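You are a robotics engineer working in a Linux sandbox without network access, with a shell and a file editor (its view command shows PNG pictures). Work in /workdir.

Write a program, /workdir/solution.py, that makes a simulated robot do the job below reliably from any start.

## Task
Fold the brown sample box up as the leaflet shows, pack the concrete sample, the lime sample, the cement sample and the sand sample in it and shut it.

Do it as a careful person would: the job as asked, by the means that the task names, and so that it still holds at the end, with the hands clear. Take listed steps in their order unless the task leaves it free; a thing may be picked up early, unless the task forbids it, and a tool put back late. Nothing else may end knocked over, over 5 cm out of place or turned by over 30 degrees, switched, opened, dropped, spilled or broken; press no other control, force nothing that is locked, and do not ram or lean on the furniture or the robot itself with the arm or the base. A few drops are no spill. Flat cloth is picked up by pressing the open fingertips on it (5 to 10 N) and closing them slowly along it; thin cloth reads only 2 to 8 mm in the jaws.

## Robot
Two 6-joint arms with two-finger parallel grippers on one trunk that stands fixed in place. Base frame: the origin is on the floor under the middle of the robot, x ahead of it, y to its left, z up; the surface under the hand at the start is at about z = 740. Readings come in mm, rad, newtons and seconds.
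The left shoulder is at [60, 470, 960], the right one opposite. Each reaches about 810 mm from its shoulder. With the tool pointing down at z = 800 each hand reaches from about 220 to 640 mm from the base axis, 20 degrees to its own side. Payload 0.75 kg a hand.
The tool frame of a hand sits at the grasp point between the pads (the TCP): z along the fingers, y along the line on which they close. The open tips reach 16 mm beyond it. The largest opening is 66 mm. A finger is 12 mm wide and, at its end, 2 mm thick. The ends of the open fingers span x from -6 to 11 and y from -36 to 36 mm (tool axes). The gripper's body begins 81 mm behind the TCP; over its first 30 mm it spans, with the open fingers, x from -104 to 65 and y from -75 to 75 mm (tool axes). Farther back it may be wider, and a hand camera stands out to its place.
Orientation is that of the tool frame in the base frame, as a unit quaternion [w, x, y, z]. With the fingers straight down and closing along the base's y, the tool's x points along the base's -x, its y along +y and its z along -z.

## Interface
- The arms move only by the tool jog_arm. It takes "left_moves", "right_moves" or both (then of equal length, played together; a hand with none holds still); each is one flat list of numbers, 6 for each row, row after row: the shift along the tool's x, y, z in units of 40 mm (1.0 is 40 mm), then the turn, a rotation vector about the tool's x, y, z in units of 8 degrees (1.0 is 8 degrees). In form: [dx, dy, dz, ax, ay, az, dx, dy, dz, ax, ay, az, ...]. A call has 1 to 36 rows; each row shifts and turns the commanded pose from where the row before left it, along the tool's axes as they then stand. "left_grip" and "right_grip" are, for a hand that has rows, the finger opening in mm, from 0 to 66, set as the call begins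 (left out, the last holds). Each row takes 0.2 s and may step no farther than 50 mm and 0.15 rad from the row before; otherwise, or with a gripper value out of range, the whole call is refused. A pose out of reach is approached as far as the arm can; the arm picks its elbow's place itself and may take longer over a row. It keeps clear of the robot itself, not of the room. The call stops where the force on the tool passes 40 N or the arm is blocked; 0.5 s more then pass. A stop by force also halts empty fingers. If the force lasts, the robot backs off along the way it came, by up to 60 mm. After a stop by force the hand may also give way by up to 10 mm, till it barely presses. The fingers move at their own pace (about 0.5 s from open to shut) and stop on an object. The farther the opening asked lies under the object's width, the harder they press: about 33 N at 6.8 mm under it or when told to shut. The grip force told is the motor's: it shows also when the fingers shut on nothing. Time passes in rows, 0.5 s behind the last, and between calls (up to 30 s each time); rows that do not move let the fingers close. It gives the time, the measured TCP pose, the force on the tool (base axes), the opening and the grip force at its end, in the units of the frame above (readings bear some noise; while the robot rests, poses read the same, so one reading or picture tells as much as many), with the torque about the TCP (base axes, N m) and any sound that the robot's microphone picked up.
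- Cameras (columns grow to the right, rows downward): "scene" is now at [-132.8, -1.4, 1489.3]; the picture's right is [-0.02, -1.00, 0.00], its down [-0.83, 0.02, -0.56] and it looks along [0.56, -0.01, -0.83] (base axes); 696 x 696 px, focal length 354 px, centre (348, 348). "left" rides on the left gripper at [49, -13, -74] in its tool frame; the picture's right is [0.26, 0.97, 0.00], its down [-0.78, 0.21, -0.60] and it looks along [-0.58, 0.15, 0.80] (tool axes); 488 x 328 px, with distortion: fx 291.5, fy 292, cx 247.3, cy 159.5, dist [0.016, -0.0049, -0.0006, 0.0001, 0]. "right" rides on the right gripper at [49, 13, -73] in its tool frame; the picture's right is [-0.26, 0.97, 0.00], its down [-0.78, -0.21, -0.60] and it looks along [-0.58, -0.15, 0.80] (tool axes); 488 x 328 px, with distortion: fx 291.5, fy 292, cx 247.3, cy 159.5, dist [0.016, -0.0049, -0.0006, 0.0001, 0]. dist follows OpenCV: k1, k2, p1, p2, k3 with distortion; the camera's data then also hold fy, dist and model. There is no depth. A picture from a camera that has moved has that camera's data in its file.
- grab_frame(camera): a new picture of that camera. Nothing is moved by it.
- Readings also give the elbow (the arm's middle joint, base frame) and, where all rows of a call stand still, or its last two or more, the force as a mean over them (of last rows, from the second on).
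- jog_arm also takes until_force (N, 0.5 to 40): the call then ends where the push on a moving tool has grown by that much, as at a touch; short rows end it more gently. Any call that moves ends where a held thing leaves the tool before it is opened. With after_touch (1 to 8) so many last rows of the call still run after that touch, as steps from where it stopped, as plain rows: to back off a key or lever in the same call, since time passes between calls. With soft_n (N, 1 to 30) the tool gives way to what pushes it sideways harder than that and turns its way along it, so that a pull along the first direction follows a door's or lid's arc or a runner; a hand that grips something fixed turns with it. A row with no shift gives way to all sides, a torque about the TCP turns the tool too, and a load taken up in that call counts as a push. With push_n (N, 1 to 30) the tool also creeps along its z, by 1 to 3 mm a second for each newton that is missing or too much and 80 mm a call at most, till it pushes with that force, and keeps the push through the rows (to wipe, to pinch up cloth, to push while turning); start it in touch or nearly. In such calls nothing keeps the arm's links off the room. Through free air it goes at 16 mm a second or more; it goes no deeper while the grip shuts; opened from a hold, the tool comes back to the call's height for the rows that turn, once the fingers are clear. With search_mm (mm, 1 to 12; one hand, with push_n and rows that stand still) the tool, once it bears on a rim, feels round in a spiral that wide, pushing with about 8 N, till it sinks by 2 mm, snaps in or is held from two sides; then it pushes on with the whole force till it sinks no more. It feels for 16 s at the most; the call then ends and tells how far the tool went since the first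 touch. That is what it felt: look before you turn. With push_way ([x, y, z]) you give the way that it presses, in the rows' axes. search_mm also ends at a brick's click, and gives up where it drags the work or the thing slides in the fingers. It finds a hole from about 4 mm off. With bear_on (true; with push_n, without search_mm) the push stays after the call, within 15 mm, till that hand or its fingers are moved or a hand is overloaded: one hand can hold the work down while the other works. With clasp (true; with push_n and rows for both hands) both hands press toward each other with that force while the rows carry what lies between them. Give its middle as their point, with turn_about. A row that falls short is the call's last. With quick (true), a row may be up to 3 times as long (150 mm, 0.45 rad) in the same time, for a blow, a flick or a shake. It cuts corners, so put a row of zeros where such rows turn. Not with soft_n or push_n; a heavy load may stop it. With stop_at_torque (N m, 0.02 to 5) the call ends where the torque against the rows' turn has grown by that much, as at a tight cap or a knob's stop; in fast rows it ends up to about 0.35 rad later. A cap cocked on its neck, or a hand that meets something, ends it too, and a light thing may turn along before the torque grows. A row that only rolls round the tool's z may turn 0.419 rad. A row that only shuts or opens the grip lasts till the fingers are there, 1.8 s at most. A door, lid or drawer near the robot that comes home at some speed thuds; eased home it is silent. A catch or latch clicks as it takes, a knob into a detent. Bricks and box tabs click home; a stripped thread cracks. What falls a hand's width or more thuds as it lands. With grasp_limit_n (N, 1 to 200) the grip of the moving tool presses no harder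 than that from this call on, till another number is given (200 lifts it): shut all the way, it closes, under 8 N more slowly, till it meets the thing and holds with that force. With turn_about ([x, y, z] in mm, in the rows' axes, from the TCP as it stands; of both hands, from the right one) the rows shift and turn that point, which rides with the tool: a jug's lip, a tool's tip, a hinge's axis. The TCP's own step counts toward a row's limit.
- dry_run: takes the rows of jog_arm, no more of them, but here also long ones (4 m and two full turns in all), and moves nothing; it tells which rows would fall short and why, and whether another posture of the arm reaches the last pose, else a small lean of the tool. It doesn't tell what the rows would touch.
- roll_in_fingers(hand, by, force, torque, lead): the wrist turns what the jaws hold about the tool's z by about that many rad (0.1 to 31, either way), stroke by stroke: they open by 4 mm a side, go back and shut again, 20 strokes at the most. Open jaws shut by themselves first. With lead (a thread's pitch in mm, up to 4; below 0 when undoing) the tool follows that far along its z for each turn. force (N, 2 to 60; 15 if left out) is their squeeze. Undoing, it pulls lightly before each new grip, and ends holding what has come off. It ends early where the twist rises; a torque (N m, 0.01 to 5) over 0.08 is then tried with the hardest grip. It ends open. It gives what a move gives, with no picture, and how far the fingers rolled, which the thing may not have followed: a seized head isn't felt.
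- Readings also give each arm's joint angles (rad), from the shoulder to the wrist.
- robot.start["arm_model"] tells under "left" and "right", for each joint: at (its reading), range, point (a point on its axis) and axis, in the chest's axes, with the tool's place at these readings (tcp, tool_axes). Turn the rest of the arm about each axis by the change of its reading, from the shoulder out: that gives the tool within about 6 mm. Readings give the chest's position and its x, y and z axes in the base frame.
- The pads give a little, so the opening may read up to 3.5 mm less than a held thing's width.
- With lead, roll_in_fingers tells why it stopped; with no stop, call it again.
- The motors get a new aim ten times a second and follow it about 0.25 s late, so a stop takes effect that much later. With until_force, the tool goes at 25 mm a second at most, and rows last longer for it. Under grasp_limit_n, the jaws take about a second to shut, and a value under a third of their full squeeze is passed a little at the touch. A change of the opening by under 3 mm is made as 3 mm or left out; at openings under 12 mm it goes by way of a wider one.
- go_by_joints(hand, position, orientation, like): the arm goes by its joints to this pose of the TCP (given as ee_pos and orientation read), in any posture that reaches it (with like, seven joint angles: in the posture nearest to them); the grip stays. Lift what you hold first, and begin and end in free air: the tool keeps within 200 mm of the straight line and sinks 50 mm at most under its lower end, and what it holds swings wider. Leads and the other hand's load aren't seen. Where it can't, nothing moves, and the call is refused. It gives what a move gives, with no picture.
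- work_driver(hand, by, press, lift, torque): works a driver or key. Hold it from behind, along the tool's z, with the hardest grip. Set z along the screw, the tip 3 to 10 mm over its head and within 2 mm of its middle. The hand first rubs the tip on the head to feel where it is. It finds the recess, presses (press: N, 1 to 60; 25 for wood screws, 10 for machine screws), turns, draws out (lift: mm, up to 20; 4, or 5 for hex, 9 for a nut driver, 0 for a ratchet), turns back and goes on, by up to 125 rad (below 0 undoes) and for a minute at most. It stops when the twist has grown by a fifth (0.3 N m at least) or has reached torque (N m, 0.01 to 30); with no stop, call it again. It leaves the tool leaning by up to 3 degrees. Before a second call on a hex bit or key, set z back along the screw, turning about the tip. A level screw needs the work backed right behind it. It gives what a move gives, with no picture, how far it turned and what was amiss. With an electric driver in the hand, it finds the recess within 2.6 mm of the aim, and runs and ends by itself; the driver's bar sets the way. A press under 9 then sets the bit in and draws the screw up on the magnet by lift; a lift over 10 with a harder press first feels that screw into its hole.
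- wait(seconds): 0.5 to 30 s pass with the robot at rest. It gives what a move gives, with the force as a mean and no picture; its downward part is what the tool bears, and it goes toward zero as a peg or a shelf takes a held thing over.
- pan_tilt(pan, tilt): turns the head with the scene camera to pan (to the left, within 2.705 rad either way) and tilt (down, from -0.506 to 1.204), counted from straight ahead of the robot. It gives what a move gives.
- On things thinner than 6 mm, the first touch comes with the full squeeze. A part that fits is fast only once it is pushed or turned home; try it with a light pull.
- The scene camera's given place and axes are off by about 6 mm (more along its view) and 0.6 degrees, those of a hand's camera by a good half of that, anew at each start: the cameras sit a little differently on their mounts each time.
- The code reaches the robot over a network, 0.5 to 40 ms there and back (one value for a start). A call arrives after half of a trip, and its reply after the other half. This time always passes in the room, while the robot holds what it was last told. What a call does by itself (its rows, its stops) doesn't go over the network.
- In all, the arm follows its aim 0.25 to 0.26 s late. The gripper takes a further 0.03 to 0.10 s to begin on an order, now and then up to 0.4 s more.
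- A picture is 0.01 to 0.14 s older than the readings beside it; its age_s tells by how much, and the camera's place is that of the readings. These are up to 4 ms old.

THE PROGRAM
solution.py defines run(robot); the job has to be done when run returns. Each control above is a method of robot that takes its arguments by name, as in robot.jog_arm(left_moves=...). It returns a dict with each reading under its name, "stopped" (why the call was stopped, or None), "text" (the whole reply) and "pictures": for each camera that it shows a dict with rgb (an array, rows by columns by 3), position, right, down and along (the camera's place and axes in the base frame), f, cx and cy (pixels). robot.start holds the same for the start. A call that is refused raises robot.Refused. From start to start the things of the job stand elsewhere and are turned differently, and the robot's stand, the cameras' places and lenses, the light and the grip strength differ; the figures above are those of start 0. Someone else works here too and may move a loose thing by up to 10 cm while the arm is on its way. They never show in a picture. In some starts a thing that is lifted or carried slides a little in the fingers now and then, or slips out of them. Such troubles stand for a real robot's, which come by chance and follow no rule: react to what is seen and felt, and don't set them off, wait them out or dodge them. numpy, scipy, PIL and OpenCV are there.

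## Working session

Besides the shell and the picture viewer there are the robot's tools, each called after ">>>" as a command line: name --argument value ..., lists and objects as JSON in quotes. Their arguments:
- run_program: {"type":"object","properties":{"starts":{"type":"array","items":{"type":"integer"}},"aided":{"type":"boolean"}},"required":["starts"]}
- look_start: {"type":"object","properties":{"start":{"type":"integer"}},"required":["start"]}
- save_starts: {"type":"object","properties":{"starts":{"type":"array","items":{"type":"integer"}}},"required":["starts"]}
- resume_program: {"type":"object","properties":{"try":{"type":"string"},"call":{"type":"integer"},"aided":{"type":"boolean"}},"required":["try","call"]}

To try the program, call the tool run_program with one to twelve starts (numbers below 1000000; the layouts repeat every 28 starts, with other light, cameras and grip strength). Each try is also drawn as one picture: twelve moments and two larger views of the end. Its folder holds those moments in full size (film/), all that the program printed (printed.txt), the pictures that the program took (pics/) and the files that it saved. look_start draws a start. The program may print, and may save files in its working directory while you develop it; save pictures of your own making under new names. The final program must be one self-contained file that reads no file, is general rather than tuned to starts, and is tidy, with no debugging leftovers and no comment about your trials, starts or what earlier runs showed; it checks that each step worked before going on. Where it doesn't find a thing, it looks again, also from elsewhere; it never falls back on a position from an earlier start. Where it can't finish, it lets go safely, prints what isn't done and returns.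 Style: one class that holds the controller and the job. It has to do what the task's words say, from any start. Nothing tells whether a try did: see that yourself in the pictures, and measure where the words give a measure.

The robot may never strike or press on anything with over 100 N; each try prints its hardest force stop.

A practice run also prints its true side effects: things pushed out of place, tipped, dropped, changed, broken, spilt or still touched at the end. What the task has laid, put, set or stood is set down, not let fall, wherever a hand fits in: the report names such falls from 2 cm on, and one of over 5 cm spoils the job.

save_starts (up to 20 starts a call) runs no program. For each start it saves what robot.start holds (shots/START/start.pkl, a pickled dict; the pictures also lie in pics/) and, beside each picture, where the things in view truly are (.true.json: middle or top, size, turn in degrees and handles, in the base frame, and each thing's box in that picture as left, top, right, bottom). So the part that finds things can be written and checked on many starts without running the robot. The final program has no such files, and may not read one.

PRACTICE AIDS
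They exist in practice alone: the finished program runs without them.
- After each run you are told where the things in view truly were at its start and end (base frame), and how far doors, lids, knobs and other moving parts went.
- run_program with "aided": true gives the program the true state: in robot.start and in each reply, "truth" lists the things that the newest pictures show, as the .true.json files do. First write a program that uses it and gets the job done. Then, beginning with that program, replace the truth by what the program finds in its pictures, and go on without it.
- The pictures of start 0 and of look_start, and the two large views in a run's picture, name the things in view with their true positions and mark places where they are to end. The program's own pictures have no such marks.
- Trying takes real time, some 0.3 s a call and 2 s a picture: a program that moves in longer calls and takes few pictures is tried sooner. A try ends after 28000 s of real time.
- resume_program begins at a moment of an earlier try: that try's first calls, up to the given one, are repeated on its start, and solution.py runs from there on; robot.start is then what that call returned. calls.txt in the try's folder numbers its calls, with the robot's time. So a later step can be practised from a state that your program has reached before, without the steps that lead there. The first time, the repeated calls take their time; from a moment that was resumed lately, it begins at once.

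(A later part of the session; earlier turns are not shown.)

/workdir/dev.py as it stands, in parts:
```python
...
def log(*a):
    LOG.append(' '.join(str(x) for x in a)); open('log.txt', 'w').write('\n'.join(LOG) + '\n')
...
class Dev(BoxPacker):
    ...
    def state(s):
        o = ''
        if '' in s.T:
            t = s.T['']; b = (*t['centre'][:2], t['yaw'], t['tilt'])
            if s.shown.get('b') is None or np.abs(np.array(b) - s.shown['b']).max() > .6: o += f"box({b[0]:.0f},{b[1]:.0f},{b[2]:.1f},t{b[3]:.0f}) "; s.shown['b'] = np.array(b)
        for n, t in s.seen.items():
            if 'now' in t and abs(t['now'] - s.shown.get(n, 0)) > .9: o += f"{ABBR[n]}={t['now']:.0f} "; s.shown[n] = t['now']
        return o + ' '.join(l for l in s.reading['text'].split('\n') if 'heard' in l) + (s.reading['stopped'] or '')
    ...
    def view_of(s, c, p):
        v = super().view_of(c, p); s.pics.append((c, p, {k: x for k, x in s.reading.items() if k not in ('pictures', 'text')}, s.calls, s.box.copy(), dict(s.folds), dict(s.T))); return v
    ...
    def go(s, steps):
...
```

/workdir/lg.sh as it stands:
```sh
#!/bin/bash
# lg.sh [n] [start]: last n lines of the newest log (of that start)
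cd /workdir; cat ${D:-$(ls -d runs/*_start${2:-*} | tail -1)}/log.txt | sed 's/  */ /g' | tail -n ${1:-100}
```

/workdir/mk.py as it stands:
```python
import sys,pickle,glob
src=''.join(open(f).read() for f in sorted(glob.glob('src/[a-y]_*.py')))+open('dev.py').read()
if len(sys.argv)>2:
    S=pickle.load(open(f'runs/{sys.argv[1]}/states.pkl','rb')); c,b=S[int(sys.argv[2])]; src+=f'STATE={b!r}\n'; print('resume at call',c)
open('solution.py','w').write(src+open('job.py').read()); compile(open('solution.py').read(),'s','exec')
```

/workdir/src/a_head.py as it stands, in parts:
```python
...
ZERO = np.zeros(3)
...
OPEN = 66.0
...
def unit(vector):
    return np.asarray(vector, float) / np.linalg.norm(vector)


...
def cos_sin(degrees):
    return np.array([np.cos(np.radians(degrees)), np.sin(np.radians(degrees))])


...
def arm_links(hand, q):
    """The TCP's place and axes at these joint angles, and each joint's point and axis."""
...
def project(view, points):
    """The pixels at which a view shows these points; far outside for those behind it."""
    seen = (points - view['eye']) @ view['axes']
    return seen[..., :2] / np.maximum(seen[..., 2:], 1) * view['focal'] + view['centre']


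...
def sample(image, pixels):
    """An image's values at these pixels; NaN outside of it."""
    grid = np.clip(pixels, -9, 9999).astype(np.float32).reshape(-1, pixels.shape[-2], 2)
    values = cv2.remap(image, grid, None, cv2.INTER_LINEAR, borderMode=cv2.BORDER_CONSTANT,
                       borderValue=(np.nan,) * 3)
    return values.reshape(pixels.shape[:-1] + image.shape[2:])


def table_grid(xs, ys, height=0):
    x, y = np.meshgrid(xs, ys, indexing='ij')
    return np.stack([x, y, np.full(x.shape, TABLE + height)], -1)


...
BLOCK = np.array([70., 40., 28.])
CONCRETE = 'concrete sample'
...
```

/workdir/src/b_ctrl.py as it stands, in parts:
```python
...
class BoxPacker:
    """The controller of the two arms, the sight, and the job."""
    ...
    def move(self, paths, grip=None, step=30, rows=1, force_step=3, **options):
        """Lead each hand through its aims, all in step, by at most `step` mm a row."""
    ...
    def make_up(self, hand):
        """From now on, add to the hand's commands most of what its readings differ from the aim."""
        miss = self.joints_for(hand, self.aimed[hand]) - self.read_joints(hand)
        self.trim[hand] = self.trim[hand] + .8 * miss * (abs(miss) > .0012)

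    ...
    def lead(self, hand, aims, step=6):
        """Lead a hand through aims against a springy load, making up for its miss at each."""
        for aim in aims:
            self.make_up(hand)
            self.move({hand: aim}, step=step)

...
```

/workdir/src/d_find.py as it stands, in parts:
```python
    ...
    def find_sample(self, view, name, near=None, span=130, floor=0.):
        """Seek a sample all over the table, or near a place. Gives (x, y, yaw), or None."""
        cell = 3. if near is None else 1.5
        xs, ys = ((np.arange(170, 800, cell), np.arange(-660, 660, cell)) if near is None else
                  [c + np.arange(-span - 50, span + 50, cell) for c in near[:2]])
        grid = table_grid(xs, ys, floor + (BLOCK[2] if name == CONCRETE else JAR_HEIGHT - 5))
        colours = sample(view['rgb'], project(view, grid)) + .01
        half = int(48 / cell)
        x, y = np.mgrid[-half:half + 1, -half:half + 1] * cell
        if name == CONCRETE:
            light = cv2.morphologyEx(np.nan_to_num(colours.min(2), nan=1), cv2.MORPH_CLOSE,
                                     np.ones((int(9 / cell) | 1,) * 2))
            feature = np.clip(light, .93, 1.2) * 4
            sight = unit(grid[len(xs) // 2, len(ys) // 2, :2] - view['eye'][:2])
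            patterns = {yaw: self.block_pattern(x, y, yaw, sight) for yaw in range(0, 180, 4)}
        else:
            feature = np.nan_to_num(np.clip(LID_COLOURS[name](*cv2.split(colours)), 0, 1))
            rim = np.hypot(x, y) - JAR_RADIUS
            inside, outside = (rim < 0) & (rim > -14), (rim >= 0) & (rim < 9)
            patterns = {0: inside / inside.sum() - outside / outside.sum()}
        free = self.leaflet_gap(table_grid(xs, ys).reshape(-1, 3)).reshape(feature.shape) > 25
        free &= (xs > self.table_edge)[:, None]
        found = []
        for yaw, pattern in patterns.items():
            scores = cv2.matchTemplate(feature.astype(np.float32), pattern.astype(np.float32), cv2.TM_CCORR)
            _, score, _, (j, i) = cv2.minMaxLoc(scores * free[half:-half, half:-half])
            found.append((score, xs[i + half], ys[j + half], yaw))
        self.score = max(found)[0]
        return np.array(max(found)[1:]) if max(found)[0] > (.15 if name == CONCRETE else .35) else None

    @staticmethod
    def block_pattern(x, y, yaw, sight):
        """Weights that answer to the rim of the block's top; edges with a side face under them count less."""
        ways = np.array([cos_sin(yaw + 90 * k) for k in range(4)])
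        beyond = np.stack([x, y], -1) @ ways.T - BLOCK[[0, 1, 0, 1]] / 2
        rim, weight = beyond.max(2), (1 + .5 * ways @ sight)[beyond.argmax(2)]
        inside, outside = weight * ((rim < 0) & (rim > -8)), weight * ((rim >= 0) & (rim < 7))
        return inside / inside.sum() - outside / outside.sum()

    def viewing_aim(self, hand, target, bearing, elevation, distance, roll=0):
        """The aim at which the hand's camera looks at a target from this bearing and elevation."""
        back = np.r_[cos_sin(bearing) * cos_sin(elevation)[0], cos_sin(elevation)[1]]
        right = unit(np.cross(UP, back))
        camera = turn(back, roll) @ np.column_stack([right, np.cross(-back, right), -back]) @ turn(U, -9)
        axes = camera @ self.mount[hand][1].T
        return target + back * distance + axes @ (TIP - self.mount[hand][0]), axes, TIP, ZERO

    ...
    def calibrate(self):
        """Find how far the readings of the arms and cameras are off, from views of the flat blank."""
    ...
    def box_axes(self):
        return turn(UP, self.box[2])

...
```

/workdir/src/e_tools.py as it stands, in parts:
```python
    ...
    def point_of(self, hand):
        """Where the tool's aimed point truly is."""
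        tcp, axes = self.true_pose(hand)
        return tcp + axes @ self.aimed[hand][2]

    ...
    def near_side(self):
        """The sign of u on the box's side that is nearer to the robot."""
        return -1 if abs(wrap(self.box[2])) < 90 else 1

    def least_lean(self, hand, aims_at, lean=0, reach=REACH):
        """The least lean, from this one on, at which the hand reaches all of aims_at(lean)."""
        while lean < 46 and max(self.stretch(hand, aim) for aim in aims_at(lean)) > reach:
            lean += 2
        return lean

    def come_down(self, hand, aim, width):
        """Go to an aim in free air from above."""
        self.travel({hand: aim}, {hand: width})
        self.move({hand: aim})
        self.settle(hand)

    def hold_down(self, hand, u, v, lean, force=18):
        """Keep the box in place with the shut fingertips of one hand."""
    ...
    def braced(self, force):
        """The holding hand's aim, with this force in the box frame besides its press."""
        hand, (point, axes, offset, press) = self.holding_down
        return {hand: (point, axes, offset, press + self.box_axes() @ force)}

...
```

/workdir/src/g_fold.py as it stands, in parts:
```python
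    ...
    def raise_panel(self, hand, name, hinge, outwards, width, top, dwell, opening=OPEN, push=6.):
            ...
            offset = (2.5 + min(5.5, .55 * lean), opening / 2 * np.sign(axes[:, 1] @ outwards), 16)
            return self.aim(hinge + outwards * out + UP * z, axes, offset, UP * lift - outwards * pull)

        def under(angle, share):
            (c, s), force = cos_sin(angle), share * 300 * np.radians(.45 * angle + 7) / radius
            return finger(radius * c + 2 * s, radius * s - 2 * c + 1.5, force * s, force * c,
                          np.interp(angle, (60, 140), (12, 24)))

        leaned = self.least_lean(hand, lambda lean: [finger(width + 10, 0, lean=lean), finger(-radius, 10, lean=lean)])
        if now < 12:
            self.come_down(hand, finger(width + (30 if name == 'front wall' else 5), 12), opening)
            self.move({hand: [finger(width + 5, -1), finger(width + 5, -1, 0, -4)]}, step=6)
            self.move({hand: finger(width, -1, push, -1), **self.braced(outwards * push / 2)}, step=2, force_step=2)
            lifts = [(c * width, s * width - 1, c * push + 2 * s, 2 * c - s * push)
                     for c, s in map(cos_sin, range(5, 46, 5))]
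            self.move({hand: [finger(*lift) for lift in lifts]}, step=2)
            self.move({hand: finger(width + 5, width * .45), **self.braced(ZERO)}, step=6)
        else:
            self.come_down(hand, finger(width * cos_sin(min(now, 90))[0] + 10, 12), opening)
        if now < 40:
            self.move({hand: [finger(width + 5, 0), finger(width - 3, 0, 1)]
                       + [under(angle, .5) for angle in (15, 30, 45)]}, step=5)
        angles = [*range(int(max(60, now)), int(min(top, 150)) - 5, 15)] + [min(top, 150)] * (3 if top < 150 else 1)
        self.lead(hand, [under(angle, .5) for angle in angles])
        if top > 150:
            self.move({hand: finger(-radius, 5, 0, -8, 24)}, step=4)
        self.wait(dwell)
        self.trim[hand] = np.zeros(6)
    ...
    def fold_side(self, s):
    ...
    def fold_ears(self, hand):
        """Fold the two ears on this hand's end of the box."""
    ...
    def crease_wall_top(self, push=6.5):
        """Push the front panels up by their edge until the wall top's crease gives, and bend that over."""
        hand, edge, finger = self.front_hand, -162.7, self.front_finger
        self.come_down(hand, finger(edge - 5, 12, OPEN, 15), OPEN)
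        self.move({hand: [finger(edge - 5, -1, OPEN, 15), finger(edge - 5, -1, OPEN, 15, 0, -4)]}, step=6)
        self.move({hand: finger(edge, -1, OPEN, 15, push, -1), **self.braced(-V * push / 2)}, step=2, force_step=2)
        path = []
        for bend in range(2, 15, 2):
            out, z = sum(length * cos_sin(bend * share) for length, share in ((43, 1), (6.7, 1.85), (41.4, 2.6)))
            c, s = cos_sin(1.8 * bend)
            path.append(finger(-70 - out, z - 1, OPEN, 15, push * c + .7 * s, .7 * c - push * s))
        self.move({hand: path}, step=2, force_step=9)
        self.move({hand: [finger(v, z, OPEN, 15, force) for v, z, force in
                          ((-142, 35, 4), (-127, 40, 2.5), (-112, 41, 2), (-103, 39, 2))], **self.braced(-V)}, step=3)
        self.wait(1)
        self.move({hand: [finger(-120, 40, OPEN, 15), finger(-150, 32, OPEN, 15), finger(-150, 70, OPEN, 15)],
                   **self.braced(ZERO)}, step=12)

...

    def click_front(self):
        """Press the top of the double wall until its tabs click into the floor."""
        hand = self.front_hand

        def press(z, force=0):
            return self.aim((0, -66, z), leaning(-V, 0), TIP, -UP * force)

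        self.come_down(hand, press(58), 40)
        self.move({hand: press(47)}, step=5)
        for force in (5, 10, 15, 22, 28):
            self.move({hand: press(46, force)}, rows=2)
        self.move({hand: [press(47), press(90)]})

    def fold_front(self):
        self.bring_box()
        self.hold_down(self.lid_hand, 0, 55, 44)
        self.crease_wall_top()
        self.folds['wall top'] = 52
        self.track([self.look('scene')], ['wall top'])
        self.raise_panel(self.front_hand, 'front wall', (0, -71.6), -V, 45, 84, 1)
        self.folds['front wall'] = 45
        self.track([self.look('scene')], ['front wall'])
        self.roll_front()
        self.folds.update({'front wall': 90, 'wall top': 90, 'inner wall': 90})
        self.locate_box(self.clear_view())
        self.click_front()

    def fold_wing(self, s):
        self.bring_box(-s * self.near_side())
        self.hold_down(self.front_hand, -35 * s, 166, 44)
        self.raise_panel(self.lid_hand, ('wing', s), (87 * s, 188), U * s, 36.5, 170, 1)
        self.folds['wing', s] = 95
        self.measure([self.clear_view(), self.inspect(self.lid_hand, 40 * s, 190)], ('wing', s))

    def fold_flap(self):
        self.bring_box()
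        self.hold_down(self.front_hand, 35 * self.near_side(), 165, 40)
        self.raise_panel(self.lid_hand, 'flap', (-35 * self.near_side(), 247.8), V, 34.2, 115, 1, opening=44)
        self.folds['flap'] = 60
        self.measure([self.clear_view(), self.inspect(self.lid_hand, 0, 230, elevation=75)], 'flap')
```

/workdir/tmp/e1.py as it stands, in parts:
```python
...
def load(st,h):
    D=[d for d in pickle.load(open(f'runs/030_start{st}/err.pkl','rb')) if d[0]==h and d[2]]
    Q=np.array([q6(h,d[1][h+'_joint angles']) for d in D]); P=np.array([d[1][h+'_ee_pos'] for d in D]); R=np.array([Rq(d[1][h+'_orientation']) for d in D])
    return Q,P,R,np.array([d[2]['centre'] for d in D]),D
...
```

```bash
cd /workdir && python3 - <<'EOF'
p='src/g_fold.py'; s=open(p).read()
a=s.index("        self.move({hand: [finger(v, z, OPEN, 15, force) for v, z, force in"); b=s.index("    def click_front")
s=s[:a]+'''        self.move({hand: [finger(-142, 35, OPEN, 15, 4), finger(-130, 40, OPEN, 15, 2.5)], **self.braced(-V)}, step=3)
        self.lead(hand, [finger(v, z, OPEN, 15, 2.5) for v, z in ((-118, 43), (-110, 43), (-106, 43), (-106, 43))], 3)
        self.trim[hand] = np.zeros(6)
        self.move({hand: [finger(-120, 40, OPEN, 15), finger(-150, 32, OPEN, 15), finger(-150, 70, OPEN, 15)],
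                   **self.braced(ZERO)}, step=12)

    def roll_front(self):
        """Roll the inner wall over the ears with the inner finger while the outer one keeps the front
        wall upright, then pinch the double wall. Tells if it has closed."""
        hand, finger = self.front_hand, self.front_finger
        self.come_down(hand, finger(-112, 65, -54, 50), 54)
        self.move({hand: [finger(v, z, -54, 50, push) for v, z, push in
                          ((-95, 65, 0), (-80, 66, 1), (-62, 66, 1.5), (-50, 66, 2.5))]}, step=5)
        for outer, inner in (((-74, 26), (-42, 65)), ((-74, 26), (-42, 65)), ((-73, 22), (-38, 54)),
                             ((-73, 18), (-37, 45)), ((-73, 15), (-37, 36)), ((-73, 12), (-39, 27)),
                             ((-73, 9), (-41, 16)), ((-73, 7), (-44, 7))):
            across = np.subtract(inner, outer)
            self.make_up(hand)
            self.move({hand: finger(*np.add(inner, outer) / 2, 0, np.degrees(np.arctan2(*across[::-1])), 2, -1)},
                      {hand: np.hypot(*across)}, step=4, rows=2)
        self.trim[hand] = np.zeros(6)
        for width in (25, 21, 17, 13, 9):
            self.move({hand: finger(width / 2 - 73, 11 - width / 6, 0, 0)}, {hand: width}, step=4, rows=2)
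        for tilt in (0, 5, 0, 8, 0):
            self.move({hand: finger(-68.5, 10, 0, tilt)}, {hand: 0}, rows=4)
            closed = self.reading[hand + '_width'] < 10.5
            if closed and not tilt:
                break
        self.move({hand: finger(-68.5, 10, 0, 0, 0, -12)}, rows=2)
        for limit in (15, 8):
            self.move({hand: self.aimed[hand]}, {hand: 0}, rows=4, grasp_limit_n=limit)
        self.move({hand: finger(-68.5, 10, 0, 0)}, {hand: 24}, rows=3, grasp_limit_n=200)
        self.move({hand: finger(-68.5, 80, 0, 0)}, step=15)
        return closed

'''+s[b:]
open(p,'w').write(s)
EOF
cat > job.py <<'EOF'
def run(robot):
    s=Dev(robot); s.split=('roll_front',)
    def cal():
        s.quiet=True; s.calibrate(); s.quiet=False; log('shares',min(s.shares),s.box,s.state(),s.table_edge,s.leaflet)
    n=lambda:s.near_side()
    s.go([cal,s.bring_box,lambda:s.fold_side(n()),lambda:s.fold_side(-n()),lambda:s.fold_ears(s.front_hand),lambda:s.fold_ears(s.lid_hand),
          s.fold_front,lambda:(setattr(s,"split",()),s.fold_wing(n())),lambda:s.fold_wing(-n()),s.fold_flap,s.pack][:7])
EOF
python3 mk.py 038_start17 6
```

```text
resume at call 288
```

>>> resume_program --try "038_start17" --call 288 --aided true

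```text
start 17: the program ran to its end; ended at 701 s after 86 calls; force stops 0; side effects: none; picture: runs/043_start17/film.png
truly, at the start (base frame, mm): brown sample box middle [391.0, 48.0, 741.0], turned 176.0 degrees; concrete sample middle [378.0, -331.0, 754.0], turned 176.0 degrees; brown sample box inside top [391.0, 46.0, 743.0], turned 176.0 degrees; lime sample middle [557.0, 234.0, 756.0], turned 34.0 degrees; cement sample middle [508.0, -288.0, 756.0], turned -67.0 degrees; sand sample middle [570.0, 377.0, 756.0], turned -175.0 degrees; brown sample box lid middle [377.0, -133.0, 741.0], turned to 0.0 degrees (shut 90.0, open 0.0); brown sample box lid flap middle [371.0, -216.0, 741.0], turned to 0.0 degrees (shut 90.0, open 0.0); brown sample box wall top middle [400.0, 166.0, 741.0], turned to -0.0 degrees (shut 90.0, open 0.0); brown sample box inner wall middle [402.0, 190.0, 741.0], turned to 0.0 degrees (shut 90.0, open 0.0); brown sample box front wall middle [398.0, 141.0, 741.0], turned to -0.0 degrees (shut 90.0, open 0.0); brown sample box left lid wing middle [480.0, -143.0, 741.0], turned to 0.0 degrees (shut 90.0, open 0.0); brown sample box right front ear middle [285.0, 152.0, 741.0], turned to -0.0 degrees (shut 90.0, open 0.0); brown sample box right lid wing middle [274.0, -128.0, 741.0], turned to 0.0 degrees (shut 90.0, open 0.0); brown sample box back wall middle [384.0, -45.0, 741.0], turned to -0.0 degrees (shut 90.0, open 0.0); brown sample box left front ear middle [511.0, 135.0, 741.0], turned to -0.0 degrees (shut 90.0, open 0.0)
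truly, at the end (base frame, mm): brown sample box middle [398.0, 53.0, 742.0], turned 178.0 degrees; concrete sample middle [378.0, -331.0, 754.0], turned 176.0 degrees; brown sample box inside top [398.0, 51.0, 743.0], turned 178.0 degrees; lime sample middle [485.0, 423.0, 756.0], turned 64.0 degrees; cement sample middle [515.0, -323.0, 756.0], turned -67.0 degrees; sand sample middle [570.0, 377.0, 756.0], turned -175.0 degrees; brown sample box wall top middle [400.0, 121.0, 784.0], turned to 91.6 degrees (shut 90.0, open 0.0); brown sample box inner wall middle [400.0, 117.0, 763.0], turned to 87.5 degrees (shut 90.0, open 0.0); brown sample box left side middle [490.0, 50.0, 763.0], turned to 89.3 degrees (shut 90.0, open 0.0); brown sample box right side middle [306.0, 55.0, 763.0], turned to 89.3 degrees (shut 90.0, open 0.0); brown sample box back wall middle [395.0, -41.0, 742.0], turned to -0.1 degrees (shut 90.0, open 0.0); brown sample box lid middle [393.0, -129.0, 742.0], turned to 0.1 degrees (shut 90.0, open 0.0); brown sample box left lid wing middle [496.0, -134.0, 742.0], turned to 0.1 degrees (shut 90.0, open 0.0); brown sample box right lid wing middle [289.0, -128.0, 742.0], turned to 0.1 degrees (shut 90.0, open 0.0); brown sample box lid flap middle [390.0, -212.0, 742.0], turned to 0.1 degrees (shut 90.0, open 0.0); leaflet middle [771.0, -97.0, 873.0], turned -91.0 degrees
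truly, parts that move: brown sample box lid turns from 90 (shut) to 0 (open) degrees: 0 at the start, -0.2 to 0.1 on the way, 0.1 at the end; brown sample box lid flap turns from 90 (shut) to 0 (open) degrees: 0 at the start, 0 to 0.1 on the way, 0.1 at the end; brown sample box wall top turns from 90 (shut) to 0 (open) degrees: -0 at the start, -0 to 96.9 on the way, 91.6 at the end; brown sample box inner wall turns from 90 (shut) to 0 (open) degrees: 0 at the start, 0 to 108.9 on the way, 87.5 at the end; brown sample box front wall turns from 90 (shut) to 0 (open) degrees: -0 at the start, -0.3 to 91.5 on the way, 89.3 at the end; brown sample box left lid wing turns from 90 (shut) to 0 (open) degrees: 0 at the start, 0 to 0.1 on the way, 0.1 at the end; brown sample box right front ear turns from 90 (shut) to 0 (open) degrees: -0 at the start, -0 to 100.5 on the way, 89.5 at the end; brown sample box right lid wing turns from 90 (shut) to 0 (open) degrees: 0 at the start, 0 to 0.1 on the way, 0.1 at the end
```

```bash
cd /workdir && ./lg.sh 80 | cut -c1-150 | grep -v "raise_panel"
```

```text
=== stage 6 after call 288
travel box(398,56,178.0,t0) 
track ['scene'] 1.00 [404.4 56.6 178.6] 
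[595] hold_down r(-2,56,2)e(-2,1,-1)w0F(-3,-4,24) 
track ['scene'] 0.99 [404.5 56.5 178.7] 
[603] crease_wall_top l(3,-168,-1)e(3,-1,0)F(6,-4,15) 
[604] crease_wall_top l(2,-162,-1)e(2,0,0)F(10,-21,13) r(-1,56,2)e(-2,1,-1)w0F(4,7,24) box(398,55,178.0,t0) 
[609] crease_wall_top l(2,-143,38)e(2,8,1)F(-1,-10,0) box(399,55,178.0,t0) iw=15 wt=41 
[611] crease_wall_top l(0,-125,46)e(0,5,6)F(8,-9,11) r(-2,56,3)e(-2,1,0)w0F(4,5,28) box(399,54,178.0,t0) wt=65 
[613] lead l(0,-108,47)e(0,10,4)F(7,-4,12) iw=13 wt=88 
[614] lead l(1,-104,45)e(1,6,2)F(5,-2,14) wt=94 
[615] lead l(0,-103,45)e(0,3,2)F(5,-3,15) wt=96 
[615] lead l(0,-102,46)e(0,4,3)F(6,-1,16) wt=97 
[618] crease_wall_top l(-1,-150,66)e(-1,0,-4) r(-2,57,2)e(-2,2,-1)w0F(0,0,27) box(399,55,178.0,t0) iw=1 wt=51 fw=1 
track ['scene'] 1.00 [405.2 55. 178.5] wall top=52 
[634] lead l(0,-89,27)e(0,0,-1)F(-2,-3,-8) box(399,54,178.0,t1) fw=64 
[635] lead l(0,-79,31)e(0,3,-1)F(-7,0,-6) box(399,54,178.0,t0) fw=79 FE-=87 S-=82 
[636] lead l(1,-76,32)e(1,0,-1)F(-9,2,-6) box(399,54,178.0,t1) fw=84 FE-=88 FE+=88 
[637] lead l(3,-75,35)e(3,2,2)F(3,-8,-4) wt=50 bw=1 fw=86 FE-=91 FE+=91 
[638] lead l(2,-73,36)e(2,4,2)F(6,-9,0) wt=49 fw=90 FE-=95 FE+=96 
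track ['scene'] 0.95 [405.5 54.7 178.6] front wall=44 
[648] roll_front l(-2,-94,67)e(-2,1,2)w54 fw=52 
[650] roll_front l(-1,-76,68)e(-1,4,2)w54F(5,-2,4) fw=63 
[651] roll_front l(-1,-58,69)e(-1,4,3)w54F(4,-4,3) fw=75 FE-=86 
[652] roll_front l(1,-44,70)e(1,6,4)w54F(5,-5,4) fw=80 FE-=87 FE+=87 
[653] roll_front l(0,-60,45)e(0,-2,-1)w50F(6,-5,4) iw=4 fw=84 FE-=90 FE+=90 
[654] roll_front l(-1,-60,44)e(-1,-2,-1)w50F(4,-5,6) 
[655] roll_front l(-1,-55,40)e(-1,0,2)w48F(2,-4,1) iw=8 fw=92 FE-=100 FE+=100 S+=83 S-=83 
[656] roll_front l(-2,-55,34)e(-2,0,3)w45F(4,-6,4) iw=18 S+=85 S-=85 
[657] roll_front l(-2,-55,29)e(-2,0,3)w42F(7,-10,14) iw=23 FE-=98 FE+=99 S-=88 S+=88 
[658] roll_front l(-4,-56,20)e(-4,0,1)w37F(4,-8,9) box(400,54,178.0,t0) FE-=92 FE+=93 S-=90 S+=90 
[661] roll_front l(-1,-57,14)e(-1,0,2)w33F(3,-6,5) iw=41 fw=90 FE-=90 FE+=91 
[663] roll_front l(0,-59,8)e(0,0,1)w28F(1,-7,6) box(400,53,178.0,t0) iw=54 
[666] roll_front l(0,-61,7)e(0,0,0)w23 iw=64 fw=88 FE+=90 
[667] roll_front l(0,-61,8)e(0,2,1)w23 
[668] roll_front l(0,-62,7)e(0,2,-1)w21 iw=72 S-=89 S+=89 
[668] roll_front l(0,-63,8)e(0,3,-1)w18 iw=84 
[670] roll_front l(0,-67,8)e(0,1,-1)w10 iw=107 fw=90 S+=88 S-=88 
[671] roll_front l(0,-68,9)e(0,1,-1)w8 iw=109 
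[672] roll_front l(0,-67,9)e(0,1,-1)w8F(-8,10,5) 
[674] roll_front l(0,-68,8)e(0,1,-2)w8F(-9,9,6) 
[675] roll_front l(-1,-68,8)e(-1,1,-2)w9F(-9,9,5) iw=106 
[676] roll_front l(4,-71,7)e(4,-3,-3)w24 box(400,52,178.0,t0) iw=102 
[678] roll_front l(1,-69,78)e(1,-1,-2)w24 
[680] lift_off r(0,59,25)e(1,2,-3)w0 box(399,51,178.0,t0) 
track ['scene'] 1.00 [403.9 52.2 178.6] wt=77 
[693] click_front l(-2,-65,49)e(-2,1,2)w40 
[694] click_front l(-1,-66,46)e(-1,0,0)w40F(-2,3,8) wt=81 iw=98 heard: click, click
[695] click_front l(-1,-66,46)e(-1,0,0)w40F(1,-1,14) 
[696] click_front l(-1,-66,46)e(-1,0,0)w40F(-1,2,19) wt=82 iw=97 
[697] click_front l(-1,-66,45)e(-1,0,-1)w40F(0,2,24) box(399,51,178.0,t1) wt=88 iw=91 bw=-1 
[698] click_front l(-2,-67,45)e(-2,-1,-1)w40F(0,1,29) box(399,51,178.0,t2) wt=91 iw=88 S+=89 S-=89 
[701] click_front l(-3,-65,91)e(-3,1,1)w40 box(398,53,178.0,t0) 
=== stage 7 after call 374
```

```bash
cd /workdir && sed -n '/stage 7/,/stage 10/p' runs/042_start17/log.txt | sed 's/  */ /g' | cut -c1-150 | grep -v "^track\|^travel\|lift_off" | head -48
```

```text
=== stage 7 after call 383
[720] hold_down l(-36,165,2)e(-1,-1,-1)w0F(3,-1,20) 
[728] raise_panel r(128,188,-1)e(0,0,0)F(-1,0,10) 
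[730] raise_panel r(120,189,0)e(-3,1,1)F(14,3,6) l(-36,164,2)e(-1,-2,-1)w0F(-11,8,19) box(397,52,179.0,t0) 
[734] raise_panel r(88,201,25)e(-25,13,0)F(0,1,-5) W+=8 
[735] raise_panel r(128,187,17)e(0,-1,1) l(-37,164,2)e(-2,-3,-1)w0F(-4,6,22) 
[738] raise_panel r(114,186,14)e(9,-2,-3)F(9,1,-6) box(398,53,179.0,t0) W+=30 
[739] lead r(92,186,27)e(-9,-2,7)F(4,-2,-3) box(400,54,179.0,t0) W+=72 
[740] lead r(87,190,26)e(-8,2,2)F(4,-5,0) W+=81 
[741] lead r(82,191,26)e(-7,3,1)F(4,-3,1) W+=92 
[742] lead r(76,191,26)e(-6,3,1)F(3,-3,6) W+=103 
[743] lead r(77,192,19)e(0,4,-4)F(5,-1,9) W+=107 
[744] lead r(76,192,15)e(4,4,-4)F(4,1,8) W+=113 
[744] lead r(71,191,12)e(3,3,-3)F(7,7,9) W+=137 
[746] raise_panel r(69,189,4)e(6,1,-1)F(0,9,12) W+=172 
[751] raise_panel r(123,191,82)e(3,3,-8) W+=94 
=== stage 8 after call 417
[777] hold_down l(35,163,2)e(0,-3,-1)w0F(1,4,21) box(399,55,179.0,t0) 
[787] raise_panel r(-129,189,0)e(0,1,1)F(-7,-4,8) 
[788] raise_panel r(-121,187,2)e(3,-1,3)F(-18,-3,-4) l(33,164,3)e(-1,-3,0)w0F(4,2,25) W-=4 
[792] raise_panel r(-109,187,30)e(4,-1,5)F(-17,-4,1) W-=54 
[793] raise_panel r(-131,190,23)e(-2,2,6) l(34,163,2)e(-1,-3,-1)w0F(-1,2,23) W-=23 
[796] raise_panel r(-103,186,18)e(2,-2,1)F(-14,-8,-5) W-=59 
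[797] lead r(-96,186,21)e(4,-2,0)F(-14,-8,-6) W-=71 
[798] lead r(-90,184,26)e(5,-4,3)F(4,7,-3) W-=85 
[799] lead r(-85,184,28)e(4,-4,3)F(4,7,0) W-=98 
[800] lead r(-80,183,28)e(3,-5,3)F(3,6,5) W-=109 
[801] lead r(-72,184,21)e(5,-4,-2)F(3,4,6) W-=129 
[802] lead r(-67,184,15)e(5,-4,-4)F(8,4,5) W-=148 
[803] lead r(-65,187,12)e(2,-1,-3)F(-2,-4,6) W-=157 
[804] raise_panel r(-75,193,5)e(-12,5,0)F(-1,-6,13) W-=172 
[809] raise_panel r(-118,192,73)e(3,4,-17) W-=95 
=== stage 9 after call 451
[837] hold_down l(33,162,2)e(-2,-3,-1)w0F(4,1,20) box(398,61,179.0,t0) 
[845] raise_panel r(-36,286,0)e(-1,-1,1)w43F(1,1,7) 
[846] raise_panel r(-36,280,1)e(-1,-2,2)w46F(5,17,4) l(32,162,2)e(-2,-4,-1)w0F(-2,-3,23) 
[850] raise_panel r(-19,245,24)e(16,-27,1)w44F(-1,0,-5) box(397,61,180.0,t0) fl=5 
[851] raise_panel r(-34,287,16)e(1,0,1)w44 l(31,162,3)e(-3,-4,0)w0F(-3,7,21) 
[854] raise_panel r(-38,274,13)e(-3,10,-2)w45F(1,8,-6) box(394,64,-179.0,t0) fl=22 
[855] lead r(-42,263,23)e(-7,3,4)w45F(-1,10,0) box(391,66,-177.0,t0) fl=48 
[856] lead r(-29,236,26)e(6,-19,5)w44F(-10,0,-3) fl=102 
[857] lead r(-26,233,26)e(9,-17,3)w44F(-5,1,0) fl=109 
[857] lead r(-25,236,21)e(10,-9,-1)w44F(-1,3,6) fl=107 
[858] lead r(-28,239,18)e(7,-2,-4)w44F(0,4,5) fl=100 
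[859] lead r(-32,240,18)e(3,-1,-3)w44F(4,5,-3) fl=93 
[860] lead r(-33,241,18)e(2,0,-3)w44F(0,1,-5) fl=89 
[864] raise_panel r(-31,282,80)e(4,2,-10)w44 fl=56 
=== stage 10 after call 484
```

```bash
cd /workdir && python3 - <<'EOF'
p='src/g_fold.py'; s=open(p).read()
a=s.index("        if now < 12:\n"); b=s.index("        if now < 40:")
s=s[:a]+'''        def lift_edge(push):
            self.come_down(hand, finger(width + (30 if name == 'front wall' else 5), 12), opening)
            self.move({hand: [finger(width + 5, -1), finger(width + 5, -1, 0, -4)]}, step=6)
            self.move({hand: finger(width, -1, push, -2), **self.braced(outwards * push / 2)}, step=2, force_step=2)
            lifts = [(c * width, s * width - 1, c * push + 2 * s, 2 * c - s * push)
                     for c, s in map(cos_sin, range(5, 46, 5))]
            self.move({hand: [finger(*lift) for lift in lifts]}, step=3.5)
            slip = (self.aimed[hand][0] - self.point_of(hand)) @ self.box_axes() @ outwards
            self.move({hand: finger(width + 5, width * .45), **self.braced(ZERO)}, step=6)
            return slip < 14

        leaned = self.least_lean(hand, lambda lean: [finger(width + 10, 0, lean=lean), finger(-radius, 10, lean=lean)])
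        if now >= 12:
            self.come_down(hand, finger(width * cos_sin(min(now, 90))[0] + 10, 12), opening)
        elif not any(lift_edge(push + more) for more in (0, 2.5, 5)):
            raise RuntimeError('the finger slips off the edge of the card')
'''+s[b:]
s=s.replace('''        leaned = self.least_lean(hand, lambda lean: [finger(width + 10, 0, lean=lean), finger(-radius, 10, lean=lean)])
        def lift_edge''','''        def lift_edge''')
s=s.replace("((-118, 43), (-110, 43), (-106, 43), (-106, 43))","((-125, 42), (-117, 43), (-111, 43), (-110, 43))")
s=s.replace("(0, -71.6), -V, 45, 84, 1)","(0, -71.6), -V, 45, 78, 1)")
s=s.replace("U * s, 36.5, 170, 1)","U * s, 36.5, 170, 1, push=9)")
s=s.replace("self.hold_down(self.front_hand, 35 * self.near_side(), 165, 40)","self.hold_down(self.front_hand, 40 * self.near_side(), 195, 40, 24)")
s=s.replace("V, 34.2, 115, 1, opening=44)","V, 34.2, 105, 1, opening=44, push=9)")
open(p,'w').write(s)
EOF
grep -n "leaned = " src/g_fold.py; cat mock.py | head -80
```

```text
32:        leaned = self.least_lean(hand, lambda lean: [finger(width + 10, 0, lean=lean), finger(-radius, 10, lean=lean)])
73:        leaned = self.least_lean(hand, lambda lean: [finger(22, 44, OPEN, 8, lean=lean), finger(-25, -30, -OPEN, lean=lean),
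"""offline stand-in: perfect arms, flat-colour pictures of what the program believes"""
import sys,pickle,json,glob,os,io,contextlib
os.chdir('/workdir/tmp'); G={}; exec(open('/workdir/solution.py').read(),G); globals().update({k:v for k,v in G.items() if not k.startswith('__')})
def truth(n):
    T={}
    for f in glob.glob(f'/workdir/shots/{n}/pics/*.true.json'):
        t=json.load(open(f)); t=t if isinstance(t,list) else t['things']; T.update({x['name']:x for x in t})
    return T
class Mock:
    class Refused(Exception): pass
    def __init__(s,n):
        s.start=pickle.load(open(f'/workdir/shots/{n}/start.pkl','rb')); s.T=truth(n); s.t=0; s.b=None; s.n=n
        s.r={k:v for k,v in s.start.items() if k not in('pictures','arm_model')}; s.r['text']=''
        b=G['BoxPacker'](s); s.pose=dict(b.commanded); s.mount=b.mount; s.calls=0
    def reply(s):
        for h,(p,R) in s.pose.items():
            q=arm_joints(h,p,R); assert q is not None,('unreach',h,p); k=-SIDE[h]; x,y,z,w=Rotation.from_matrix(R).as_quat()
            s.r.update({h+'_ee_pos':list(p),h+'_orientation':[w,x,y,z],h+'_joint angles':[k*q[0],q[1],0,q[2],k*q[3],q[4],k*q[5]]})
        s.r['clock']=s.t; s.calls+=1; return dict(s.r)
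    def jog_arm(s,**k):
        for h in HANDS:
            if h+'_moves' not in k: assert h+'_grip' not in k; continue
            M=np.reshape(k[h+'_moves'],(-1,6)); assert len(M)<=36; p,R=s.pose[h]
            for m in M:
                assert np.linalg.norm(m[:3])*40<=50 and np.radians(np.linalg.norm(m[3:])*8)<=.15
                p=p+R@m[:3]*40; R=R@spin(np.radians(m[3:]*8))
            s.pose[h]=p,R
            if h+'_grip' in k: assert 0<=k[h+'_grip']<=66; s.r[h+'_width']=max(k[h+'_grip'],getattr(s,'held',0))
        s.t+=len(M)*.2+.5; return s.reply()
    def wait(s,seconds): assert .5<=seconds<=30; s.t+=seconds; return s.reply()
    def pan_tilt(s,pan,tilt): return s.reply()
    def go_by_joints(s,hand,position,orientation,like=None):
        w,x,y,z=orientation; s.pose[hand]=np.array(position),Rotation.from_quat([x,y,z,w]).as_matrix(); return s.reply()
    def grab_frame(s,camera):
        c=dict(s.start['pictures'][camera])
        if camera!='scene':
            p,R=s.pose[camera]; c['position']=p+R@s.mount[camera][0]; A=R@s.mount[camera][1]; c.update(right=A[:,0],down=A[:,1],along=A[:,2]); c.pop('dist',0)
        v=dict(eye=c['position'],axes=G['BoxPacker'].axes_of(c),focal=np.array([c['f'],c.get('fy',c['f'])]),centre=np.array([c['cx'],c['cy']])-.5)
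        H,W=c['rgb'].shape[:2]; px=np.stack(np.meshgrid(np.arange(W),np.arange(H)),-1).reshape(-1,2).astype(float); t=s.T['brown sample box']
        im=np.full((H*W,3),140,np.uint8); P=on_level(v,px,0); im[(P[:,0]>640)&(P[:,0]<1100)&(abs(P[:,1])<210)]=200
        im[shows_card(v,panel_frames([*t['centre'][:2],t['yaw']],{}),px)]=(155,135,108); c['rgb']=im.reshape(H,W,3)
        return {'pictures':{camera:c},'text':'','stopped':None}
def blind(M):
    D=G['Dev']; T=M.T; t=T['brown sample box']; pos={k:np.array([*T[k]['centre'][:2],T[k]['yaw']%180]) for k in SAMPLES if k in T}
    for k in SAMPLES: pos.setdefault(k,np.array([560.,400*(-1 if k[0]=='c' else 1),0]))
    def cal(s):
        s.box=np.array([*t['centre'][:2],t['yaw']]); s.shares=[1]; s.front_hand,s.lid_hand=HANDS[::s.near_side()]
        e,l=EDGE.get(M.n,225),{1:535,3:590,9:580,2:620,22:630}.get(M.n,650); s.table_edge=e; s.leaflet=(np.array([l,0,740.]),V,220); s.park(*HANDS)
    D.calibrate=cal; D.look=lambda s,c:{'camera':c}; D.track=lambda s,*a,**k:1; D.measure=lambda s,*a,**k:1
    D.find_sample=lambda s,v,k,*a,**kw:s.samples.get(k,pos[k]).copy()
    oc=G['BoxPacker'].carry
    def carry(s,h,k,*a): M.held=39 if k==CONCRETE else 45.5; oc(s,h,k,*a); M.held=0
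    D.carry=carry; of=G['BoxPacker'].command_for
    def cf(s,h,a):
        s.at_=getattr(s,'at_',{}); s.at_[h]=a; s.n_=getattr(s,'n_',0)+1
        if s.leaflet and s.n_%3==0 and len(s.at_)==2:
            w={x:M.r[x+'_width'] for x in HANDS}; c=s.clearance(h,a,w[h]); P={x:s.at_[x][0]+(np.vstack([HAND_BODY[x],finger_cloud(w[x])])-s.at_[x][2])@s.at_[x][1].T for x in HANDS}
            d=cKDTree(P['left']).query(P['right'])[0].min() if np.linalg.norm(s.at_['left'][0]-s.at_['right'][0])<350 else 999
            key=f'{s.stage}{s.tag}'
            q=s.joints_for(h,a)
            if q is not None and (q[4]<.2 or abs(q[3])>1.6): M.warn[key+' q4']=f'{q[4]:.2f}/{q[3]:.1f}'
            if c<10: M.warn[key+' room']=min(M.warn.get(key+' room',99),round(c))
            if d<10: M.warn[key+' hands']=min(M.warn.get(key+' hands',99),round(d))
        return of(s,h,a)
    D.command_for=cf; M.warn={}; return M
from scipy.spatial import cKDTree
EDGE={5:265,10:275,13:322,15:280,16:258,18:255,20:236,21:254,23:280,25:255,26:277}
G['log']=lambda *a:G['LOG'].append(' '.join(str(x) for x in a))
if __name__=='__main__':
    for n in map(int,sys.argv[1:]):
        G['LOG'].clear(); M=blind(Mock(n)); G['run'](M); print(n,f't={M.t:.0f}',M.warn,'\n'.join(G['LOG'][-int(os.environ.get('N',12)):]))
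```

```bash
cd /workdir && cat tmp/load.py; cat mont.py | head -20; tail -12 runs/042_start17/log.txt | cut -c1-200; ls runs/042_start17/pics | tail -5
```

```text
import sys,pickle,json,time,glob; sys.path.insert(0,'/workdir')
exec(''.join(open(f).read() for f in sorted(glob.glob('/workdir/src/[a-y]_*.py'))))
np.set_printoptions(precision=2,suppress=True,linewidth=200)
class Fake:
    def __init__(s,n): s.start=pickle.load(open(f'/workdir/shots/{n}/start.pkl','rb'))
def truth(n):
    T={}
    for f in glob.glob(f'/workdir/shots/{n}/pics/*.true.json'):
        t=json.load(open(f)); t=t if isinstance(t,list) else t['things']; T.update({x['name']:x for x in t})
    return T
import sys,glob
from PIL import Image, ImageDraw
def mont(files,out,cols=3,scale=1.0,rot=False,crop=None):
    ims=[]
    for f in files:
        im=Image.open(f).convert('RGB')
        if crop: im=im.crop(crop)
        if rot: im=im.rotate(180)
        if scale!=1: im=im.resize((int(im.width*scale),int(im.height*scale)),Image.LANCZOS)
        ImageDraw.Draw(im).text((3,3),f.split('/')[-1],fill=(255,0,0))
        ims.append(im)
    w=max(i.width for i in ims);h=max(i.height for i in ims)
    W=Image.new('RGB',(w*min(cols,len(ims)),h*((len(ims)+cols-1)//cols)))
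    for i,im in enumerate(ims): W.paste(im,(w*(i%cols),h*(i//cols)))
    W.save(out)
if __name__=='__main__':
    import argparse
    a=argparse.ArgumentParser();a.add_argument('f',nargs='+');a.add_argument('-o',default='/workdir/tmp/m.png');a.add_argument('-c',type=int,default=3);a.add_argument('-s',type=float,default=1);a.add_argument('-r',action='store_true');a.add_argument('-k',type=int,nargs=4)
    a=a.parse_args(); mont(a.f,a.o,a.c,a.s,a.r,a.k)
[892] carry r(55,396,90)e(4,2,-6) 
ast):
  File "solution.py", line 1415, in go
    if f: s.attempt(f) if getattr(s, 'retry', 0) else f()
                                                      ~^^
  File "solution.py", line 1114, in pack
    self.carry(hand, name, self.at(*free[0], CARD), bearings, 64)
    ~~~~~~~~~~^^^^^^^^^^^^^^^^^^^^^^^^^^^^^^^^^^^^^^^^^^^^^^^^^^^
  File "solution.py", line 1065, in carry
    raise RuntimeError(f'the {name} is no longer where it was')
RuntimeError: the concrete sample is no longer where it was

533_right.png
537_right.json
537_right.png
541_right.json
541_right.png
```

```bash
cd /workdir && cat > tmp/blk.py <<'EOF'
exec(open('/workdir/tmp/load.py').read())
run=sys.argv[1]
P=pickle.load(open(f'/workdir/runs/{run}/pics.pkl','rb')); S=pickle.load(open(f'/workdir/runs/{run}/states.pkl','rb'))
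b=BoxPacker.__new__(BoxPacker); b.__dict__.update(pickle.loads(S[max(S)][1]))
for c,p,r,n,box,folds,T in P[-3:]:
    b.reading=r; v=b.view_of(c,p); t=np.array([*T['concrete sample']['centre'][:2],0])
    print(c,n,b.find_sample(v,CONCRETE,t,50),b.score,t)
EOF
python3 tmp/blk.py 042_start17; python3 mont.py runs/042_start17/pics/537_right.png runs/042_start17/pics/541_right.png -c 2; grep "carry" runs/042_start17/log.txt | cut -c1-100
```

```text
right 490 [ 366.5 -326.   176. ] 0.31065741181373596 [ 378. -331.    0.]
right 494 [ 384.5 -327.5  176. ] 0.29826825857162476 [ 378. -331.    0.]
right 498 None 0.10048516094684601 [ 378. -331.    0.]
[884] carry r(56,397,90)e(4,1,-6) 
[888] carry r(29,398,90)e(5,1,-6) 
[892] carry r(55,396,90)e(4,2,-6) 
    self.carry(hand, name, self.at(*free[0], CARD), bearings, 64)
  File "solution.py", line 1065, in carry
```

View /workdir/tmp/m.png

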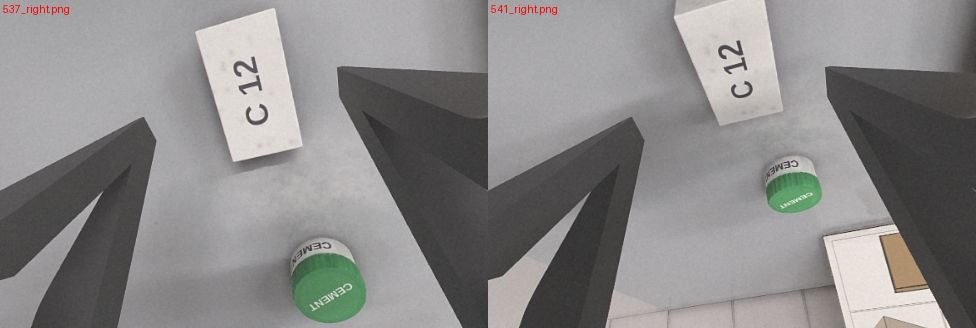

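```bash
cd /workdir && cp src/d_find.py tmp/d_find_old.py && python3 - <<'EOF'
p='src/d_find.py'; s=open(p).read()
s=s.replace('''            sight = unit(grid[len(xs) // 2, len(ys) // 2, :2] - view['eye'][:2])
            patterns = {yaw: self.block_pattern(x, y, yaw, sight) for yaw in range(0, 180, 4)}
''','''            sight = grid[len(xs) // 2, len(ys) // 2] - view['eye']
            foot = sight[:2] * BLOCK[2] / (sight[2] - BLOCK[2])
            patterns = {yaw: self.block_pattern(x, y, yaw, foot) for yaw in range(0, 180, 4)}
''')
a=s.index("    def block_pattern"); b=s.index("    def viewing_aim")
s=s[:a]+'''    def block_pattern(x, y, yaw, foot):
        """Weights that answer to the block's light top, with the table around its side faces,
        which reach as far as `foot` in the picture."""
        ways = np.array([cos_sin(yaw + 90 * k) for k in range(4)])
        rims = np.array([((np.stack([x, y], -1) - foot * t) @ ways.T - BLOCK[[0, 1, 0, 1]] / 2).max(2)
                         for t in np.linspace(0, 1, 5)])
        inside, outside = (rims[0] < 0) & (rims[0] > -8), (rims.min(0) >= 0) & (rims.min(0) < 7)
        return inside / inside.sum() - outside / outside.sum()

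'''+s[b:]
s=s.replace("half = int(48 / cell)","half = int(66 / cell)").replace("np.arange(-span - 50, span + 50, cell)","np.arange(-span - 68, span + 68, cell)")
s=s.replace("np.arange(170, 800, cell), np.arange(-660, 660, cell)) if near","np.arange(150, 820, cell), np.arange(-680, 680, cell)) if near")
open(p,'w').write(s)
EOF
python3 tmp/blk.py 042_start17; ls tmp/*.py; ls shots | wc -l
```

```text
right 490 [ 384.5 -327.5  176. ] 0.2961435317993164 [ 378. -331.    0.]
right 494 [ 384.5 -327.5  176. ] 0.28230422735214233 [ 378. -331.    0.]
right 498 None 0.06676589697599411 [ 378. -331.    0.]
tmp/avg.py
tmp/blk.py
tmp/c.py
tmp/cal.py
tmp/col.py
tmp/d_find_old.py
tmp/e1.py
tmp/e2.py
tmp/f1.py
tmp/f2.py
tmp/geo.py
tmp/id.py
tmp/id2.py
tmp/k.py
tmp/list.py
tmp/load.py
tmp/ortho.py
tmp/t1.py
tmp/t2.py
tmp/t3.py
tmp/t4.py
tmp/top.py
tmp/v0.py
tmp/wing.py
28
```

```bash
cd /workdir && cat >> tmp/blk.py <<'EOF'
xs,ys=[c+np.arange(-118,118,1.5) for c in t[:2]]
g=table_grid(xs,ys,28); col=sample(v['rgb'],project(v,g)); print(v['eye'],v['axes'][:,2],arm_links('right',v['q'])[1][:,2])
cv2.imwrite('/workdir/tmp/m.png',cv2.resize(np.nan_to_num(np.clip((col.min(2)-.8)*500,0,255)).astype(np.uint8),None,fx=3,fy=3))
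print(np.nan_to_num(col.min(2))[::12,78].round(2))
EOF
python3 tmp/blk.py 042_start17; cat tmp/f2.py
```

```text
right 490 [ 384.5 -327.5  176. ] 0.2961435317993164 [ 378. -331.    0.]
right 494 [ 384.5 -327.5  176. ] 0.28230422735214233 [ 378. -331.    0.]
right 498 None 0.06676589697599411 [ 378. -331.    0.]
[ 294.92 -307.79  899.88] [ 0.76 -0.21 -0.62] [ 0.25 -0.04 -0.97]
[0.   0.   0.   0.   0.   0.99 0.84 0.95 0.88 0.66 0.69 0.66 0.58 0.29]
import sys; sys.path.insert(0,'/workdir')
from fit0 import *
np.set_printoptions(precision=1,suppress=True,linewidth=170)
res=pickle.load(open('tmp/res.pkl','rb'))
for (s,h),L in res.items():
    if h=='scene': continue
    print(s,h)
    for last,c,R,p,n,e,sd in L:
        if e>.8 or n<50 or sd.max()>1.5: continue
        p0=np.array(last[h+'_ee_pos']);R0=Rq(last[h+'_orientation'])
        Rc=Rot.from_matrix(np.column_stack([c['right'],c['down'],c['along']])).as_matrix()
        D=R@Rc.T; tip=p0+R0@[2.5,0,16]; tt=p+D@(tip-c['position'])
        rv=np.degrees(Rot.from_matrix(D).as_rotvec())
        print('  tip',tip.round(0),'z',R0[:,2],'x',R0[:,0],'| dtip',tt-tip,'tool',R0.T@(tt-tip),'rot',rv,'tool',R0.T@rv,n,round(e,2),sd.max().round(1))
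```

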